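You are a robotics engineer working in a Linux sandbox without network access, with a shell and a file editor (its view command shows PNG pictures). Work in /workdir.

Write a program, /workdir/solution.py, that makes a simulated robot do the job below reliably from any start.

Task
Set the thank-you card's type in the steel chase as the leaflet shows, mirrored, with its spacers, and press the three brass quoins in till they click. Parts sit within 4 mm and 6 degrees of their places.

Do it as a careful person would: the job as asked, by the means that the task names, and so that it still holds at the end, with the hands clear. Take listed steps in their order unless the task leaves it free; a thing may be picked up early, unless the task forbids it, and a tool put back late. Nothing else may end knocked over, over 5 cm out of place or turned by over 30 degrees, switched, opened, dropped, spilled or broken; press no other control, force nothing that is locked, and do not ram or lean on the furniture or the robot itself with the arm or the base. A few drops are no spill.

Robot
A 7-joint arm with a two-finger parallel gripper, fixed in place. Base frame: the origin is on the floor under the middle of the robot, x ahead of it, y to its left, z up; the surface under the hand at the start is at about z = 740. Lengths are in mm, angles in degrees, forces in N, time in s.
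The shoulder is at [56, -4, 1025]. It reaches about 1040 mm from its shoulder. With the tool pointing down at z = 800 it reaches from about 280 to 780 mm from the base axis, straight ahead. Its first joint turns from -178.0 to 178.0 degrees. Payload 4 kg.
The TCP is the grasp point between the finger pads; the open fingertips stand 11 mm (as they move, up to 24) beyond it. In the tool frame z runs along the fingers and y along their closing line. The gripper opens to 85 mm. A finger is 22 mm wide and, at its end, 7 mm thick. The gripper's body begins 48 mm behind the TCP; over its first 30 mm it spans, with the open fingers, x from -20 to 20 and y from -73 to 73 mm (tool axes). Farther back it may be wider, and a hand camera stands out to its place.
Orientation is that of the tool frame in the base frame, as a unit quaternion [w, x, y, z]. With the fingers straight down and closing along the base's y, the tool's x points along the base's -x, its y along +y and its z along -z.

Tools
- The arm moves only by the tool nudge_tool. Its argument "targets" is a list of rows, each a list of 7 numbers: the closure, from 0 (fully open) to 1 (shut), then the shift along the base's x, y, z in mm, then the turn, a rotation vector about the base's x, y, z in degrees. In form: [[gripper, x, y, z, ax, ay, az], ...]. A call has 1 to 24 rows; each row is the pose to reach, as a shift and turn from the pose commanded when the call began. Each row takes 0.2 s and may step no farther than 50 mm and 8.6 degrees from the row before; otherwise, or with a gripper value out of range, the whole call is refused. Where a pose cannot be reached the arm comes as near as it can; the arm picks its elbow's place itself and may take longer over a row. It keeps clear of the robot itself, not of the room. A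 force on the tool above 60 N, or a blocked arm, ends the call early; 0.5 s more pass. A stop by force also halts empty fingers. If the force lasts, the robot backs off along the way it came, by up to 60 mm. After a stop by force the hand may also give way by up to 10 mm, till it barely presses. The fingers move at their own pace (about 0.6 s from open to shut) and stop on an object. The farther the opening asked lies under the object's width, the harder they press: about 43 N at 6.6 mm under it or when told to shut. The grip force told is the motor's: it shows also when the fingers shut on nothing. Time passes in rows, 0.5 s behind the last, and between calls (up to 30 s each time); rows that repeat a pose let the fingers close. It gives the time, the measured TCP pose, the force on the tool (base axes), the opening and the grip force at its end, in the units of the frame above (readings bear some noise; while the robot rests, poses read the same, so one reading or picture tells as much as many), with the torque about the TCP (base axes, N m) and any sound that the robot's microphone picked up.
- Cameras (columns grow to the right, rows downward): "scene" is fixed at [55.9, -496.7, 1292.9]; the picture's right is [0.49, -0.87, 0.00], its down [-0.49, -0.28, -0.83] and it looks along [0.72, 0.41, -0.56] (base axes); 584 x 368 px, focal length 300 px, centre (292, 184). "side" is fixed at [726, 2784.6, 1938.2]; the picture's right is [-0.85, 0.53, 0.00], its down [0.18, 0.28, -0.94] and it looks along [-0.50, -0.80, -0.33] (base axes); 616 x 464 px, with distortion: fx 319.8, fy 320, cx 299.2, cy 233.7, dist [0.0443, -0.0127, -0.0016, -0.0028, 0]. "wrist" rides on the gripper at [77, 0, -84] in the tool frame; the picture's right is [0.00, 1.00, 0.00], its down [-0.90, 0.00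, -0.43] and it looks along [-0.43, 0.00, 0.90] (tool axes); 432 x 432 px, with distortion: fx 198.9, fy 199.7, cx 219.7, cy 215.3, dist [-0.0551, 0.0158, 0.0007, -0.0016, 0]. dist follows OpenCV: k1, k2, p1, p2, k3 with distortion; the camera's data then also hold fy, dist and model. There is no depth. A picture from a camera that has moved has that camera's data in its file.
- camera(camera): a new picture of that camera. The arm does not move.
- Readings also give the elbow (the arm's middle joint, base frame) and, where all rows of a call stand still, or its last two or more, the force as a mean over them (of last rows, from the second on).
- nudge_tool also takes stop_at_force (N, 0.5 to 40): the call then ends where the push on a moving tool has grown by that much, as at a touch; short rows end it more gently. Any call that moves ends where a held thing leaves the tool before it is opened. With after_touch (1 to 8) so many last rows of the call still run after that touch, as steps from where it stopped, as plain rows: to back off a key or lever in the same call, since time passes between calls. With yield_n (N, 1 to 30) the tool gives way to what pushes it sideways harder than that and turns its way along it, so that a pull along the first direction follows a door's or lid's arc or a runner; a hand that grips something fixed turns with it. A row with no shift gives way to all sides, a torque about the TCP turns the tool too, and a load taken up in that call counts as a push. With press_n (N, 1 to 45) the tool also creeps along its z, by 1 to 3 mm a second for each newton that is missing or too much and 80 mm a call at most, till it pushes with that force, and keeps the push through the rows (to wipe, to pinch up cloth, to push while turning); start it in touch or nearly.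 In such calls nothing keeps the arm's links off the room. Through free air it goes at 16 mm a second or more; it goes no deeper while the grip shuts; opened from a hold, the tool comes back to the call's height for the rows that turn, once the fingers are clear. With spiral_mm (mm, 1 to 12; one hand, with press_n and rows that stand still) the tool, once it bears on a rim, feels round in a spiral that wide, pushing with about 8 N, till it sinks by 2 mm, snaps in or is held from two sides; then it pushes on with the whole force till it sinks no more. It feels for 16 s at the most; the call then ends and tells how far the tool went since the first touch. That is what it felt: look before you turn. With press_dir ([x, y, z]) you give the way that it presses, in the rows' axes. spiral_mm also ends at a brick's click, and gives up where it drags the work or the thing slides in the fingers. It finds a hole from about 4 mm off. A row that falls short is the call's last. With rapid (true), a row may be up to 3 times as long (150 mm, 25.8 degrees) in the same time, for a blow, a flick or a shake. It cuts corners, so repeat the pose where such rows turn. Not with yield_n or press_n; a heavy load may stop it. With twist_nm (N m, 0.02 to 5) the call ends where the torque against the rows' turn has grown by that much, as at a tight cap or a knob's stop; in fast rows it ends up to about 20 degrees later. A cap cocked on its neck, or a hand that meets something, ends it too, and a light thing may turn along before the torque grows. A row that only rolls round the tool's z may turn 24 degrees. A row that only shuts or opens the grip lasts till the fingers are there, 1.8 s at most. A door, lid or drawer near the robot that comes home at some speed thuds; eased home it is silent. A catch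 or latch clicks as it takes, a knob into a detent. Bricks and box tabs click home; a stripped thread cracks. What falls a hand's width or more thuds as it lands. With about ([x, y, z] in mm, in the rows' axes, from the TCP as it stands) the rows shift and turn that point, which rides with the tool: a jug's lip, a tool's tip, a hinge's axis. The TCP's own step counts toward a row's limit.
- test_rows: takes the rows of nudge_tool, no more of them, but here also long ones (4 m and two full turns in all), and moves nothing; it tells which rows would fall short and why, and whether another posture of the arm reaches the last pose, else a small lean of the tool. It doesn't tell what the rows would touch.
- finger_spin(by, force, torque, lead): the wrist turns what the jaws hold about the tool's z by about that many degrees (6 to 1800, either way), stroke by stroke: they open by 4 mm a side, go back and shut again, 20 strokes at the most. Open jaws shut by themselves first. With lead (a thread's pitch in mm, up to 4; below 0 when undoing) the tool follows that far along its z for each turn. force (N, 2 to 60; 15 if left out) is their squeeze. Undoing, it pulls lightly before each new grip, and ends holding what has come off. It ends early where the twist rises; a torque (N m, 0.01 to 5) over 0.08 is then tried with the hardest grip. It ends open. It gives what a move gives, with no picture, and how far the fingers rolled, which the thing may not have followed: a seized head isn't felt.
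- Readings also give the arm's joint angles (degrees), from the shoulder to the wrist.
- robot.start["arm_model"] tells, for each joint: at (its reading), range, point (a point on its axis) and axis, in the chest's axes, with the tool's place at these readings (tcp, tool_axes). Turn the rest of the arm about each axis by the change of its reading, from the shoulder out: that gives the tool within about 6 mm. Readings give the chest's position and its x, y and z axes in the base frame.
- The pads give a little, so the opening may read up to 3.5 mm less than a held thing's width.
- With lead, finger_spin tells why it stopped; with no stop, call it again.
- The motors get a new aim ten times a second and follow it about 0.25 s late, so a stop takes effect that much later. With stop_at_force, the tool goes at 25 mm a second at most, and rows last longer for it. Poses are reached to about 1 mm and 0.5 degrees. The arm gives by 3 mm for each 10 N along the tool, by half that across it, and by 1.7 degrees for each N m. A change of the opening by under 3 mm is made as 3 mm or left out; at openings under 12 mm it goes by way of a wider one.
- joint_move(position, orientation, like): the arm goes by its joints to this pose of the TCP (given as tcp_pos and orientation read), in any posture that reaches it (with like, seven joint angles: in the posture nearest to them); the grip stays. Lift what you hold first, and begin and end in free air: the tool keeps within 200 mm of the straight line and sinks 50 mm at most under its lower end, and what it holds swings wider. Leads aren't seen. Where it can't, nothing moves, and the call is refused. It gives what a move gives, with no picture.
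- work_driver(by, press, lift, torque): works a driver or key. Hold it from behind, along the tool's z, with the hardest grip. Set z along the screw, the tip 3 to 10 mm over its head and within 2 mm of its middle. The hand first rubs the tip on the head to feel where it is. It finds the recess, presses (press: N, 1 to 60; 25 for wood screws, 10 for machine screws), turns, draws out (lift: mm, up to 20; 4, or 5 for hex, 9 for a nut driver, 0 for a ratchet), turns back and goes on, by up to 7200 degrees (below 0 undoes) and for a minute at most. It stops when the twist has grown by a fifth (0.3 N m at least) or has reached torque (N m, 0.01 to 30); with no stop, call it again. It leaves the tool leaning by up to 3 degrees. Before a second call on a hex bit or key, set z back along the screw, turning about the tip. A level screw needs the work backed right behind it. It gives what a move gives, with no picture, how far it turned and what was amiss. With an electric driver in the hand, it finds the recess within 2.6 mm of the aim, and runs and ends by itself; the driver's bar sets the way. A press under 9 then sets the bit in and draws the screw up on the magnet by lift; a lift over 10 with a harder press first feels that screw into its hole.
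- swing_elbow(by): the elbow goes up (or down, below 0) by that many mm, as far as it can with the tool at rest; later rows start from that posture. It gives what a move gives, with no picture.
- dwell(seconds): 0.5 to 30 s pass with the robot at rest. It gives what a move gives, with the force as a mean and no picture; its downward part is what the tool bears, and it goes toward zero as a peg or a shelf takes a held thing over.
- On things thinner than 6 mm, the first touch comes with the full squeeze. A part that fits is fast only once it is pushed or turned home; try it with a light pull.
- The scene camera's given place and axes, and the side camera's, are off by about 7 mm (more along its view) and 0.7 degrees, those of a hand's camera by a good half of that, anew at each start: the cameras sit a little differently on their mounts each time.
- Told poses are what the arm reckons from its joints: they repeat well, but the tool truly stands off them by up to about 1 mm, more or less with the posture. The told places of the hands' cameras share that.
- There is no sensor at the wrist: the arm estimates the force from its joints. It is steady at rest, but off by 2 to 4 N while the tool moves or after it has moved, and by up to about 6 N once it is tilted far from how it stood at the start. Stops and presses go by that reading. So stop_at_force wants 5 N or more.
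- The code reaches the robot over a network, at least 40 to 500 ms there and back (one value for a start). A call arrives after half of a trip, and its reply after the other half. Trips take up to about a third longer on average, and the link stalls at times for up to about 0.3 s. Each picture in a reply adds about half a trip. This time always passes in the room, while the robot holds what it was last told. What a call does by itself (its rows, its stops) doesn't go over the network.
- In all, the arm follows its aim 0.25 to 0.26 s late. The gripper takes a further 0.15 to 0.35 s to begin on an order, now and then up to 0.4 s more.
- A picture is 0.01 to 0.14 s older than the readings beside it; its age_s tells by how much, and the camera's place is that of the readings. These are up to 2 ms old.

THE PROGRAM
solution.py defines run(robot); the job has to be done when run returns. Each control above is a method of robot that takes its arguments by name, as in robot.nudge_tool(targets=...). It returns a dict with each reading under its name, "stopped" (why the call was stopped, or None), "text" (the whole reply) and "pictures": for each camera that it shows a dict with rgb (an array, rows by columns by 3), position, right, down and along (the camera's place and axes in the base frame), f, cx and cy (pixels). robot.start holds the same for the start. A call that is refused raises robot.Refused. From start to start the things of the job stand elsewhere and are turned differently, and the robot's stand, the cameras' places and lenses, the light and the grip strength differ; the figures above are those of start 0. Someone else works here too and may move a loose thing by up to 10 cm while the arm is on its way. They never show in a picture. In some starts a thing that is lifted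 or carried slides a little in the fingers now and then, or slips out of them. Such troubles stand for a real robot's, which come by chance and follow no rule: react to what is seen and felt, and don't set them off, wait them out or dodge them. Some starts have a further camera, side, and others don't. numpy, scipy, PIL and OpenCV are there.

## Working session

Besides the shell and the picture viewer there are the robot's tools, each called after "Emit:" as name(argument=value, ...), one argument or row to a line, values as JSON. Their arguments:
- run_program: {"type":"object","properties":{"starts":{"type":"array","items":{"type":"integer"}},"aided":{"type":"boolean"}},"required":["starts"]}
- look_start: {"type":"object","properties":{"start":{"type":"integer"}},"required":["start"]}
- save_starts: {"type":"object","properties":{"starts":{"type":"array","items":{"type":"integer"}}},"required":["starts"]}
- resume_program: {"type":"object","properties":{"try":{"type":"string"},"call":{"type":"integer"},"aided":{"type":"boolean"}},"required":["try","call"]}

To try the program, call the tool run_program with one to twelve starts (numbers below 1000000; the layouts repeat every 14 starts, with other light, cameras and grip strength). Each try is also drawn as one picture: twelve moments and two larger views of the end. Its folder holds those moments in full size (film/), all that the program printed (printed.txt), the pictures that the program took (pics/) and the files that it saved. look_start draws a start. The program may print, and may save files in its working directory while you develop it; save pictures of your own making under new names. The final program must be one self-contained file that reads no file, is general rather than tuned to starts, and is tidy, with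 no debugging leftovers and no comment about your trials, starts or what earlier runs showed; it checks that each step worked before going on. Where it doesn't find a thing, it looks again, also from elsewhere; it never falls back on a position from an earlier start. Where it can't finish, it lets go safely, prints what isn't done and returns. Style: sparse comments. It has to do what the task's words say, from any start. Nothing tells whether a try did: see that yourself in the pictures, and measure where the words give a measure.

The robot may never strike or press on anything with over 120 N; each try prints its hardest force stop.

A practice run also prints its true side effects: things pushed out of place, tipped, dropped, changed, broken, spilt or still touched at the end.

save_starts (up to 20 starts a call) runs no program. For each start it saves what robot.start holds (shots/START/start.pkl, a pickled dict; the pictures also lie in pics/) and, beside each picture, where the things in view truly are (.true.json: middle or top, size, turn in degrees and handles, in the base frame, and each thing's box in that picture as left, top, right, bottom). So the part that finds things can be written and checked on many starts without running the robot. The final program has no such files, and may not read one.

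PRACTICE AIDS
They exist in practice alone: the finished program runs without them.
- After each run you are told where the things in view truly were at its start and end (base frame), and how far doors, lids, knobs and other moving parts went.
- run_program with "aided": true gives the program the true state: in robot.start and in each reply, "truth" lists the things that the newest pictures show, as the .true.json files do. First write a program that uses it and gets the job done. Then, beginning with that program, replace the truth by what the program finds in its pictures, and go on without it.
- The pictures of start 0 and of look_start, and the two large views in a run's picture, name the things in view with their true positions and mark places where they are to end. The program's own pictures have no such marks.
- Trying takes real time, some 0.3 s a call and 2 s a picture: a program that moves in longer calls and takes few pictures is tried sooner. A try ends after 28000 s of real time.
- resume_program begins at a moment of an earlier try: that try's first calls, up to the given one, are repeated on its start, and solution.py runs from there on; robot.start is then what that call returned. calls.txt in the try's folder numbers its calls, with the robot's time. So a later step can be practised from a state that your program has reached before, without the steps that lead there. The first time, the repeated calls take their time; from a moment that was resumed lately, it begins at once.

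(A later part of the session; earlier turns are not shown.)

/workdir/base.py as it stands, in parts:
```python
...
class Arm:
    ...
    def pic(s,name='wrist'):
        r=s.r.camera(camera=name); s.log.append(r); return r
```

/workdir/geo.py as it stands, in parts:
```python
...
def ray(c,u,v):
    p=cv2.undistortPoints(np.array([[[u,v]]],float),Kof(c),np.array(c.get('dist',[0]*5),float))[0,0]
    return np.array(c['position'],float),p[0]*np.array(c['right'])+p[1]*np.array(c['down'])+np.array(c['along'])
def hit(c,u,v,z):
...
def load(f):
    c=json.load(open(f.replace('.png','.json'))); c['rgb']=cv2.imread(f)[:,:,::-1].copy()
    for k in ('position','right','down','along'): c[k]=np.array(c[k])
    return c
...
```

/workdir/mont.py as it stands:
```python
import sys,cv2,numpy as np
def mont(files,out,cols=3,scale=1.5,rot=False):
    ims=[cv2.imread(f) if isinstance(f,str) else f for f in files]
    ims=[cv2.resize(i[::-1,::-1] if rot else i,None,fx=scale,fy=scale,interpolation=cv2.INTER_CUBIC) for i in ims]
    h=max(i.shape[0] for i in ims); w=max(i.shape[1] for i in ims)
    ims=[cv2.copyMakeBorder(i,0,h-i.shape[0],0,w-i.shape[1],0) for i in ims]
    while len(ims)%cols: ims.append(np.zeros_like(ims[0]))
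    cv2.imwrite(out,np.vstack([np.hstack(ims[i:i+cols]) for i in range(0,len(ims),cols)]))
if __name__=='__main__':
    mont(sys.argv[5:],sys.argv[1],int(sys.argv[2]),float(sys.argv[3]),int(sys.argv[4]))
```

View /workdir/v/a.png

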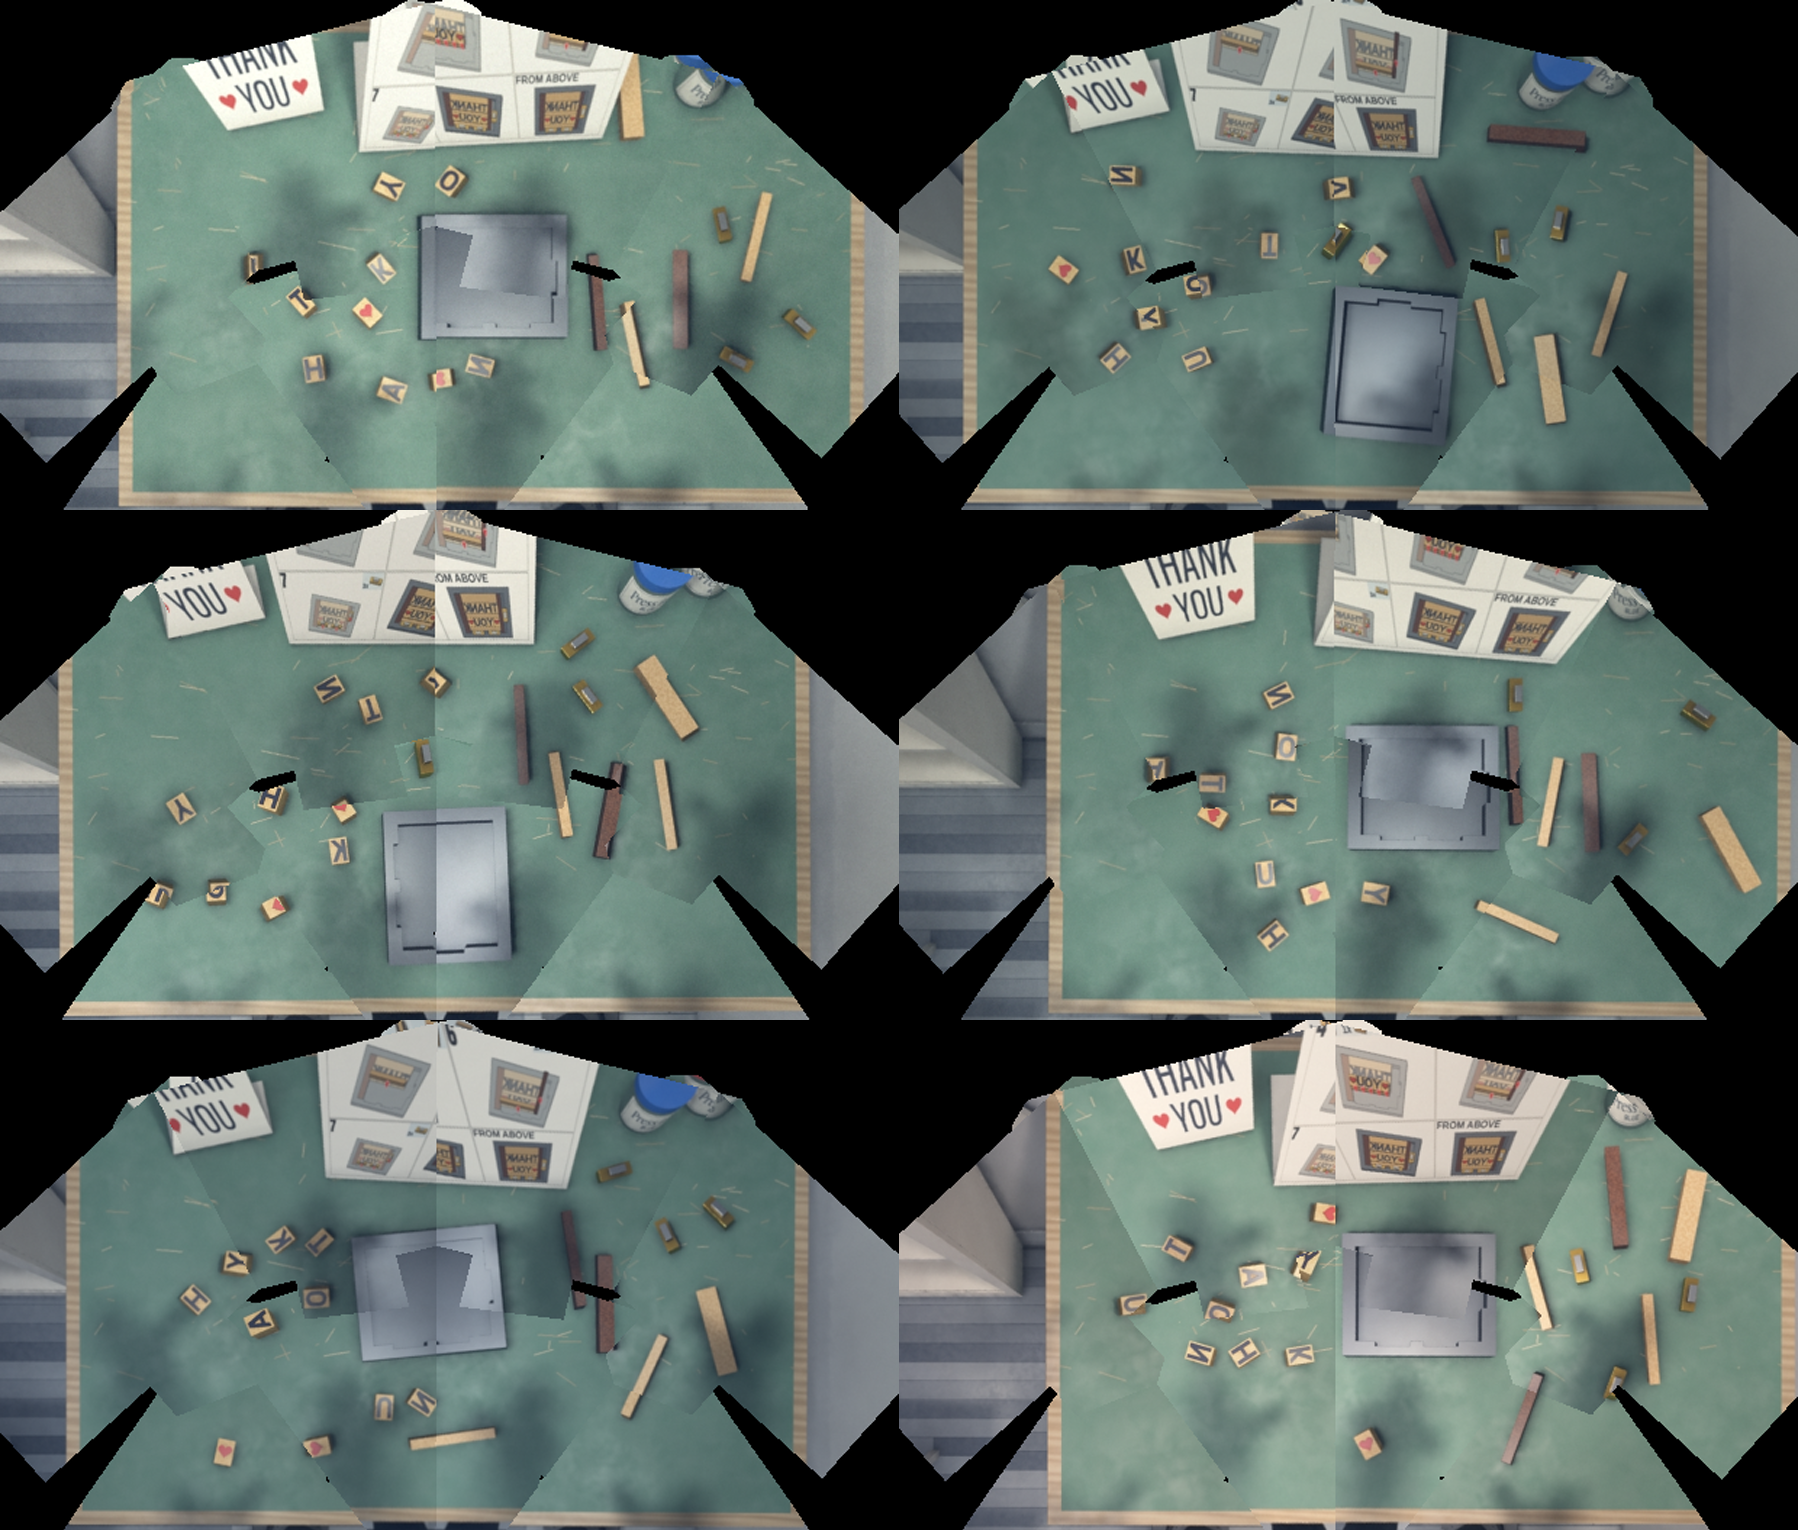

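```bash
cd /workdir; python3 -c "
import json
for s in (1,3):
    T=json.load(open(f'runs/007_start{s}/truth.json')); print(len(T),[t for t in T[16:]])
"; python3 mont.py v/a.png 4 1.0 0 $(for s in 1 3 5 6; do ls runs/007_start$s/pics/*wrist.png | sed -n '10,13p'; done)
```

```text
16 []
16 []
```

View /workdir/v/a.png

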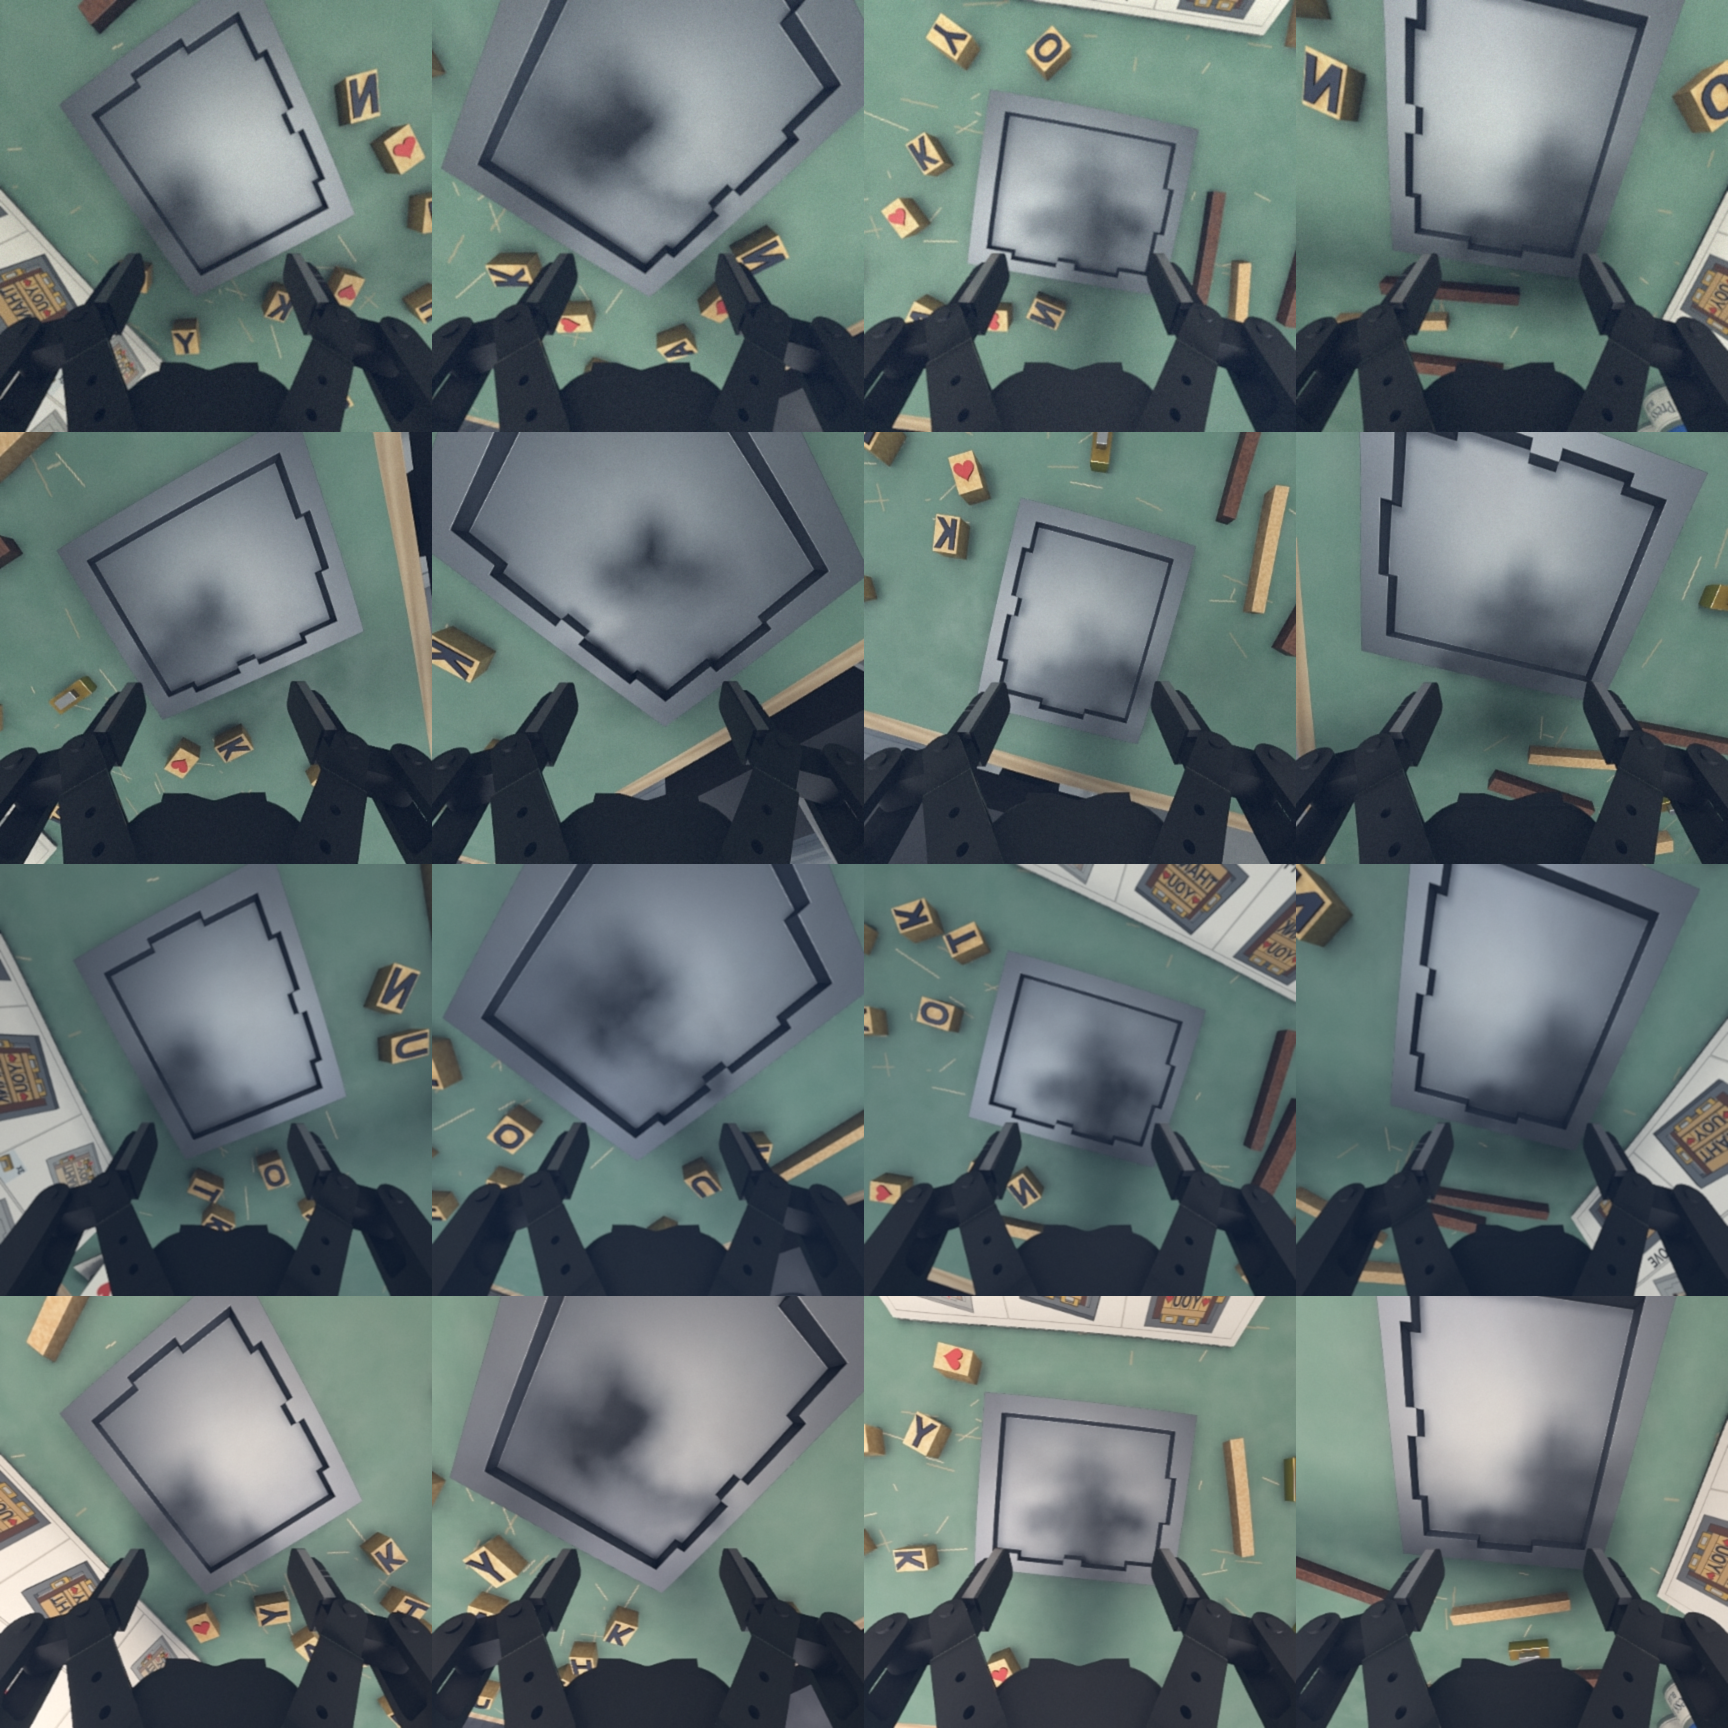

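```bash
cd /workdir; cat > t7.py <<'E'
from geo import *
from mont import mont
import glob
out=[]
for st,k in ((1,11),(5,14),(6,7),(2,3),(4,6),(7,5)):
    f=sorted(glob.glob(f'runs/007_start{st}/pics/*wrist.png'))[k]
    im=cv2.imread(f)[:300].astype(np.float32)
    b,g,r=cv2.split(cv2.GaussianBlur(im,(0,0),0.6))
    s=r+g+b+30
    w=(r-g)/s;y=(g-b)/s
    m=w<np.percentile(w,35)
    print(st,np.median(im[m],0)[::-1],np.median(w[m]),np.median(y[m]))
    G=lambda a:cv2.cvtColor(np.clip(a,0,255).astype(np.uint8),cv2.COLOR_GRAY2BGR)
    out+=[im.astype(np.uint8),G((w-np.median(w[m]))*1000+40),G((y-np.median(y[m]))*1000+128)]
mont(out,'v/a.png',3,1.0)
E
python3 t7.py
```

```text
1 [120. 155. 138.] -0.076683044 0.035923302
5 [ 87. 115. 111.] -0.08106114 0.0113577675
6 [122. 147. 132.] -0.056120146 0.035163015
2 [ 88. 117. 108.] -0.083928265 0.025133219
4 [ 93. 123. 113.] -0.081831045 0.028022528
7 [108. 143. 134.] -0.08135401 0.02166392
```

View /workdir/v/a.png

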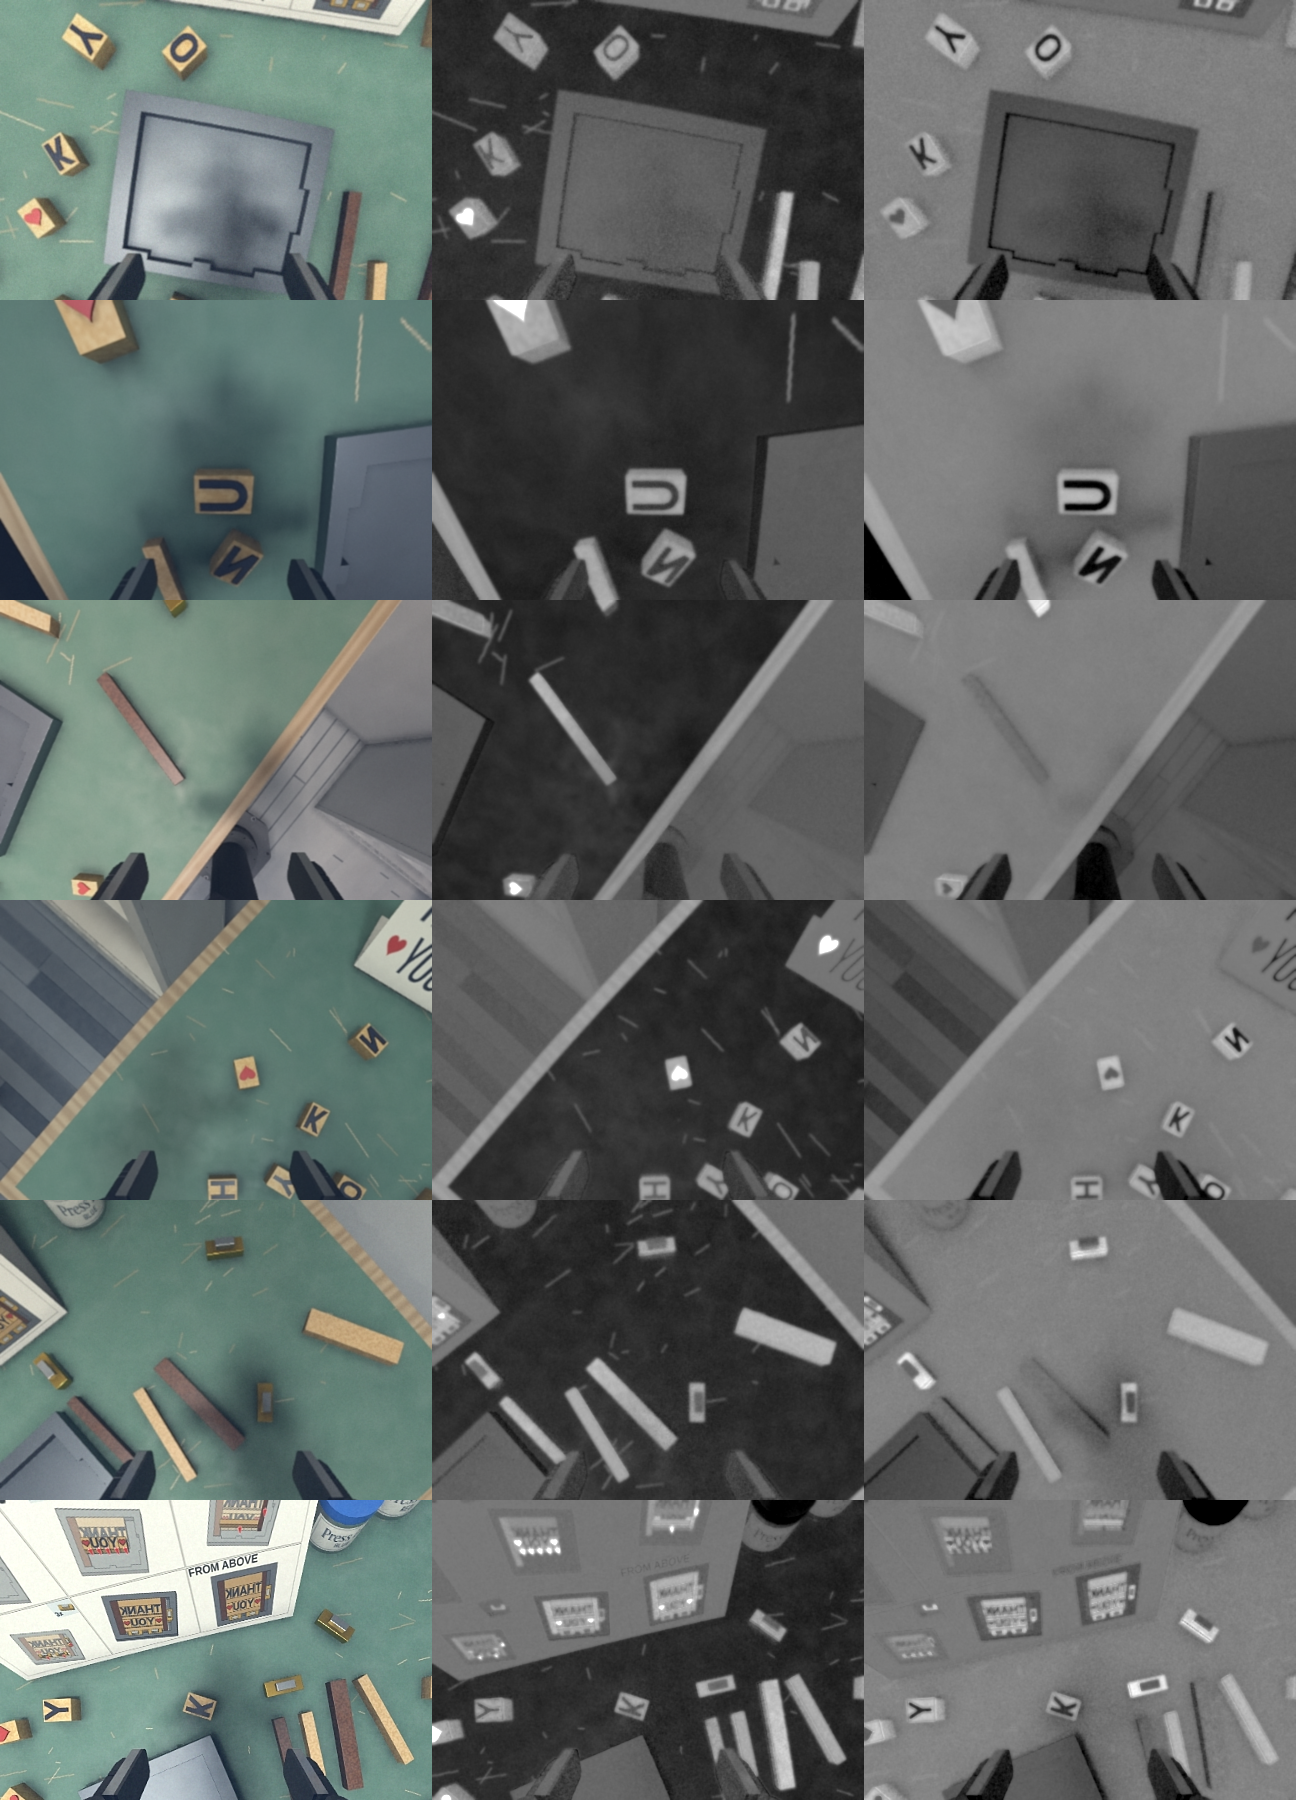

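```bash
cd /workdir; cat > vis0.py <<'E'
import cv2, numpy as np
from scipy.spatial.transform import Rotation
from scipy.optimize import least_squares
def turn(axis,a): return Rotation.from_euler(axis,a,degrees=True).as_matrix()
def tip(w): return np.interp(w,[0,17,30,42,53,64,75,85],[23.7,23.9,23.2,22.1,20.3,17.9,14.7,10.8])
CAM_AT=np.array([76.8,0,-85.3]); CAM_AX=np.array([[0,1,0],[-.902,0,-.431],[-.431,0,.902]])
class View:
    def __init__(s,pic,width,mount):
        s.pic=pic; s.rgb=pic['rgb']
        r,g,b=cv2.split(cv2.GaussianBlur(pic['rgb'].astype(np.float32),(0,0),0.6))
        t=r+g+b+30; w=(r-g)/t; y=(g-b)/t
        mat=(w<-0.035)&(y>-0.01)&(y<0.08)&(t>180)
        w0,y0=(np.median(w[mat]),np.median(y[mat])) if mat.sum()>2000 else (-.075,.025)
        s.ch=dict(red=w-w0,yellow=y-y0,warm=w-w0+.5*(y-y0),light=t/np.median(t[:250])*.3)
        s.mount(mount)
        s.free=np.ones(t.shape,np.uint8)
        z=tip(width); h=width/2
        for sg in (-1,1):
            for pts in ([(x,sg*yy,zz) for x in (-11,11) for yy,zz in ((h,z),(h+7,z),(h+14,z-12),(h,z-38),(h+14,z-38))],
                        [(x,sg*yy,zz) for x in (-15,15) for yy,zz in ((h-1,z-36),(h+25,z-36),(h+60,z-55),(5,-55),(90,-55))]):
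                q=s.pixel((np.array(pts)-CAM_AT)@CAM_AX.T-mount[:3])
                cv2.fillConvexPoly(s.free,cv2.convexHull(q.astype(np.int32)),0)
        s.free[345:]=0
        s.free=cv2.erode(s.free,np.ones((11,11),np.uint8),borderValue=0)
    def frame(s,m):
        p=s.pic; A=np.array([p['right'],p['down'],p['along']])
        return p['position']+m[:3]@A, Rotation.from_rotvec(m[3:],degrees=True).as_matrix()@A
    def mount(s,m): s.eye,s.axes=s.frame(m)
    def pixel(s,Q):
        p=s.pic; z=np.maximum(Q[...,2],1)
        x=np.clip(Q[...,0]/z,-2,2);y=np.clip(Q[...,1]/z,-2,2);k1,k2,p1,p2,k3=p.get('dist',[0]*5)
        r2=x*x+y*y;g=1+r2*(k1+r2*(k2+r2*k3))
        return np.stack([p['f']*(x*g+2*p1*x*y+p2*(r2+2*x*x))+p['cx'],p.get('fy',p['f'])*(y*g+p1*(r2+2*y*y)+2*p2*x*y)+p['cy']],-1)
    def project(s,P,m=None):
        e,A=(s.eye,s.axes) if m is None else s.frame(m)
        return s.pixel((P-e)@A.T)
    def at(s,img,uv):
        uv=uv.astype(np.float32); sh=uv.shape[:-1]
        if uv.ndim!=3: uv=uv.reshape(len(uv),-1,2)
        return cv2.remap(img,uv[...,0],uv[...,1],cv2.INTER_LINEAR if img.dtype!=np.uint8 or img.ndim==3 else cv2.INTER_NEAREST).reshape(sh+img.shape[2:])
    def edges(s,P,T,N,ch,reach):
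        q=s.project(P); t=s.project(P+T)-q; t/=np.linalg.norm(t,axis=1,keepdims=True)+1e-9
        n=np.stack([t[:,1],-t[:,0]],1); n*=np.sign(((s.project(P+N)-q)*n).sum(1))[:,None]
        k=np.arange(-reach-1.5,reach+1.6,.5)
        g=q[:,None]+k[None,:,None]*n[:,None]
        prof=sum(s.at(s.ch[ch],g+o*t[:,None]) for o in (-1.5,0,1.5))/3
        d=prof[:,:-4]+prof[:,1:-3]-prof[:,3:-1]-prof[:,4:]; k=k[2:-2]
        i=1+np.argmax(d[:,1:-1]*(1-.3*(k[1:-1]/reach)**2),1); r=np.arange(len(P))
        a,b,c=d[r,i-1],d[r,i],d[r,i+1]
        off=k[i]+.5*np.clip((a-c)/np.minimum(2*(a-2*b+c),-1e-9),-1,1)
        seen=s.at(s.free,q)>0
        return q+off[:,None]*n,n,b,seen
def seg_points(A,B,step=4,margin=2.5):
    A=np.array(A,float);B=np.array(B,float);L=np.linalg.norm(B-A);T=(B-A)/L
    k=np.linspace(margin,L-margin,max(1,int((L-2*margin)/step)+1)) if L>2*margin+step else np.array([L/2])
    return A+k[:,None]*T,np.tile(T,(len(k),1))
E
cat > t8.py <<'E'
from vis0 import *
from geo import load
import glob,json
np.set_printoptions(precision=2,suppress=True,linewidth=200)
names='ox oy L R T B nb nr a0 a1 b0 b1 c0 c1 zf'.split()
D0=np.array([127,106.5,-104.6,103.4,85,-82.5,-90.5,111.2,-72.5,-16.5,8,64,-26.5,29.5,4])
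def model(D):
    ox,oy,L,R,T,B,nb,nr,a0,a1,b0,b1,c0,c1,zf=D
    inner=[(L,T),(L,B),(a0,B),(a0,nb),(a1,nb),(a1,B),(b0,B),(b0,nb),(b1,nb),(b1,B),(R,B),(R,c0),(nr,c0),(nr,c1),(R,c1),(R,T)]
    outer=[(-ox,-oy),(ox,-oy),(ox,oy),(-ox,oy)]
    out=[]
    for kind,poly,z in (('top',inner,19),('bot',inner,zf),('out',outer,19)):
        for i,(a,b) in enumerate(zip(poly,poly[1:]+poly[:1])):
            a=np.array([*a,z]);b=np.array([*b,z]);Ln=np.linalg.norm(b-a);t=(b-a)/Ln
            n=CNT.setdefault((kind,i),max(2,int(Ln/4)))
            k=np.linspace(2.5,Ln-2.5,n); N=np.array([-t[1],t[0],0])*(-1 if kind=='bot' else 1)
            out+=[(*(a+x*t),*t,*N,{'top':0,'bot':1,'out':2}[kind]) for x in k]
    return np.array(out)
CNT={}
ALL=[]
for st in range(1,8):
    fs=sorted(glob.glob(f'runs/007_start{st}/pics/*wrist.png'))[9:13]
    V=[View(load(f),85,np.zeros(6)) for f in fs]
    c=[t for t in json.load(open(f'runs/007_start{st}/truth.json')) if 'chase' in t['name']][0]
    x=np.array([*c['centre'][:2],c['yaw'],0,0,0,0,0,0,*D0])
    for it,reach in enumerate((9,6,3,2,1.5,1.5)):
        M=model(x[9:]);R=turn('z',x[2]);obs=[]
        for v in V:
            v.mount(x[3:9])
            P=M[:,:3]@R.T+[x[0],x[1],740];T=M[:,3:6]@R.T;N=M[:,6:9]@R.T
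            face=((v.eye-P)*N).sum(1)*np.where(M[:,9]==1,-1,1)
            for kind,ch in ((0,'light'),(1,'light'),(2,'red')):
                i=np.where((M[:,9]==kind)&(face>(25 if kind<2 else 0))&((kind!=1)|(it>2)))[0]
                if not len(i): continue
                q,n,b,seen=v.edges(P[i],T[i],N[i]*(-1 if kind==2 else 1),ch,reach)
                ok=seen&(b>.02);obs.append((v,i[ok],q[ok],n[ok]))
        def res(y):
            M=model(y[9:]);P=M[:,:3]@turn('z',y[2]).T+[y[0],y[1],740]
            return np.concatenate([((v.project(P[i],y[3:9])-q)*n).sum(1) for v,i,q,n in obs]+[(y[9:]-D0)*(100 if it<3 else .1)])
        r=least_squares(res,x,loss='cauchy',f_scale=reach/4);x=r.x
    print(st,x[:3]-[*c['centre'][:2],c['yaw']],x[3:9],np.median(abs(r.fun)).round(3),len(r.fun));ALL.append(x[9:])
    if st==1:
        im=cv2.resize(V[1].rgb[:,:,::-1],None,fx=2,fy=2);im[V[1].free.repeat(2,0).repeat(2,1)==0,2]+=60;cv2.imwrite('v/a.png',im)
print(names);print(np.array(ALL));print(np.mean(ALL,0))
E
python3 t8.py
```

```text
1 [-0.43  0.21 -0.04] [ 4.02 -1.97  0.26  0.24  0.04  0.13] 0.159 1994
2 [-0.48  0.82  0.21] [-2.33 -1.43 -5.28  0.26 -0.09  0.4 ] 0.145 2134
3 [ 0.08 -0.13  0.13] [ 2.21  0.83  3.24  0.02 -0.16 -0.26] 0.119 2064
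4 [-0.54 -0.44  0.4 ] [-3.66  0.42 -0.31 -0.34 -0.6   0.61] 0.135 1974
5 [-0.23  0.84 -0.21] [-0.68 -7.14 -7.1   0.44  0.21  0.49] 0.162 2073
6 [-0.47 -0.29 -0.46] [ 1.88 -1.33 -0.6   0.06  0.22 -0.14] 0.153 1966
7 [ 0.01 -0.24  0.39] [ 1.78  0.2  -2.88  0.09 -0.41  0.29] 0.155 2125
['ox', 'oy', 'L', 'R', 'T', 'B', 'nb', 'nr', 'a0', 'a1', 'b0', 'b1', 'c0', 'c1', 'zf']
[[ 126.73  106.59 -104.42  103.03   84.7   -82.49  -91.08  111.52  -72.28  -16.53    8.01   64.87  -27.3    29.68    4.74]
 [ 126.67  106.5  -104.8   102.9    84.41  -82.79  -91.39  111.47  -72.58  -16.5     7.96   64.68  -27.68   29.41    4.58]
 [ 126.71  106.66 -104.97  102.93   84.89  -82.53  -91.12  111.52  -72.73  -16.52    8.     64.74  -27.44   29.86    4.49]
 [ 127.    106.63 -104.87  102.87   84.8   -82.59  -91.2   111.43  -72.62  -16.5     8.01   64.61  -27.34   29.72    4.59]
 [ 126.94  106.79 -104.79  103.11   84.81  -82.65  -91.27  111.74  -72.47  -16.52    8.     64.9   -27.84   29.67    4.76]
 [ 128.12  108.06 -105.66  104.04   85.88  -83.58  -92.34  112.68  -72.98  -16.53    8.01   65.55  -27.58   30.21    4.49]
 [ 126.49  106.36 -105.    102.87   84.74  -82.63  -91.2   111.5   -72.74  -16.5     8.01   64.57  -27.65   29.61    3.89]]
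[ 126.95  106.8  -104.93  103.11   84.89  -82.75  -91.37  111.69  -72.63  -16.51    8.     64.85  -27.55   29.73    4.51]
```

```bash
cd /workdir; sed -i 's/^D0=.*/D0=np.array([126.8,106.6,-104.8,103.0,84.7,-82.6,-91.2,111.5,-72.5,-15.5,7.7,64.7,-27.5,29.6,4.5])/; s/(100 if it<3 else .1)/100/' t8.py; sed -i 's/ALL.append(x\[9:\])/ALL.append(x[9:]);np.save(f"runs\/007_start{st}\/mount.npy",x[:9])/' t8.py; python3 t8.py | head -7; cat > t9.py <<'E'
from vis0 import *
from geo import load
from mont import mont
import glob,json
np.set_printoptions(precision=2,suppress=True,linewidth=200)
def box_edges(eye,size,z0=0):
    l,w,h=size;half=np.array([l/2,w/2,h/2]);c=np.array([0,0,h/2]);out=[]
    for ax in range(3):
        i,j=[k for k in range(3) if k!=ax]
        for si in (-1,1):
            for sj in (-1,1):
                fi=si*(eye-c)[i]>half[i];fj=sj*(eye-c)[j]>half[j]
                if fi!=fj:
                    m=c.copy();m[i]+=si*half[i];m[j]+=sj*half[j];t=np.eye(3)[ax];n=np.zeros(3);n[i]=si*(not fi);n[j]=sj*(not fj)
                    out+=[(*(m+k*t),*t,*n) for k in np.linspace(-half[ax]+2,half[ax]-2,8)]
    return np.array(out)
acc={};dims={}
for st in range(1,8):
    m=np.load(f'runs/007_start{st}/mount.npy')[3:]
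    V=[View(load(f),85,m) for f in sorted(glob.glob(f'runs/007_start{st}/pics/*wrist.png'))[9:]]
    for t in json.load(open(f'runs/007_start{st}/truth.json')):
        if 'chase' in t['name']: continue
        S=np.array(t['size'])-([0,0,2] if 'spacer' not in t['name'] else 0)
        c=np.array([*t['centre'][:2],740]);x=np.array([*c[:2],t['yaw'],0,0,0])
        vs=[v for v in V if np.linalg.norm(v.eye-c)<330 and v.at(v.free,v.project(c+np.array([[-30,-30,0],[30,30,20],[30,-30,0],[-30,30,20]]))).all()]
        if not vs: continue
        for reach in (3,2,1.5):
            obs=[];R=turn('z',x[2]);o=np.array([x[0],x[1],740])
            for v in vs:
                M=box_edges((v.eye-o)@R,S)
                q,n,b,seen=v.edges((M[:,:3]*(1+x[3:]/S))@R.T+o,M[:,3:6]@R.T,M[:,6:]@R.T,'warm',reach)
                ok=seen&(b>.04);obs.append((v,M[ok,:3],q[ok],n[ok]))
            f=lambda y:np.concatenate([((v.project((P*(1+y[3:]/S))@turn('z',y[2]).T+[y[0],y[1],740])-q)*n).sum(1) for v,P,q,n in obs]+[y[3:]*.05])
            x=least_squares(f,x,loss='cauchy',f_scale=.4).x
        if len(vs)>2 or 'spacer' in t['name']: dims.setdefault(t['name'],[]).append(S+x[3:])
        if 'spacer' in t['name']: continue
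        for v in vs:
            if np.linalg.norm(v.eye-c)>200: continue
            u,w=np.meshgrid(np.arange(-20,20.01,.1),np.arange(25,-25.01,-.1))
            P=np.stack([u,w,u*0+22.5],-1)@turn('z',x[2]).T+[x[0],x[1],740]
            acc.setdefault(t['name'],[]).append(v.at(v.rgb,v.project(P)).astype(float))
for k,d in dims.items(): print(k,len(d),np.median(d,0),np.std(d,0))
import pickle;pickle.dump({k:np.mean(a,0) for k,a in acc.items()},open('glyphs.pkl','wb'))
ims=[]
for k,a in sorted(acc.items()):
    im=np.mean(a,0)[:,:,::-1].astype(np.uint8).copy();cv2.putText(im,f'{k} {len(a)}',(5,20),0,.7,(255,255,255),2);ims.append(im)
mont(ims,'v/a.png',5,.85)
E
python3 t9.py
```

```text
1 [-0.4   0.04 -0.06] [ 3.9  -1.94  0.18  0.24  0.01  0.1 ] 0.172 1967
2 [-0.53  0.69  0.17] [-2.42 -1.38 -5.39  0.26 -0.09  0.36] 0.158 2111
3 [ 0.17 -0.23  0.11] [ 2.11  0.83  3.31  0.01 -0.18 -0.29] 0.135 2038
4 [-0.51 -0.36  0.36] [-3.79  0.33 -0.24 -0.32 -0.62  0.56] 0.149 1954
5 [-0.22  0.8  -0.24] [-0.78 -7.27 -6.86  0.46  0.2   0.45] 0.171 2051
6 [-0.36 -0.39 -0.09] [ 2.16 -2.03  1.53  0.1   0.21  0.19] 0.242 1944
7 [ 0.1  -0.23  0.39] [ 1.84  0.2  -2.82  0.09 -0.4   0.3 ] 0.16 2100
letter n type 2 [29.56 41.85 23.91] [0.3  0.38 0.4 ]
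narrow pale spacer 2 [151.49  15.23  16.58] [0.36 0.29 0.39]
letter y type 1 [31.98 42.   22.78] [0. 0. 0.]
letter k type 1 [26.86 41.69 23.61] [0. 0. 0.]
heart ornament 2 [28.52 41.61 22.47] [0.08 0.03 0.16]
narrow dark spacer 2 [167.88  13.43  11.46] [1.61 0.51 2.82]
letter o type 1 [31.21 40.42 23.09] [0. 0. 0.]
letter h type 1 [31.05 41.98 23.53] [0. 0. 0.]
```

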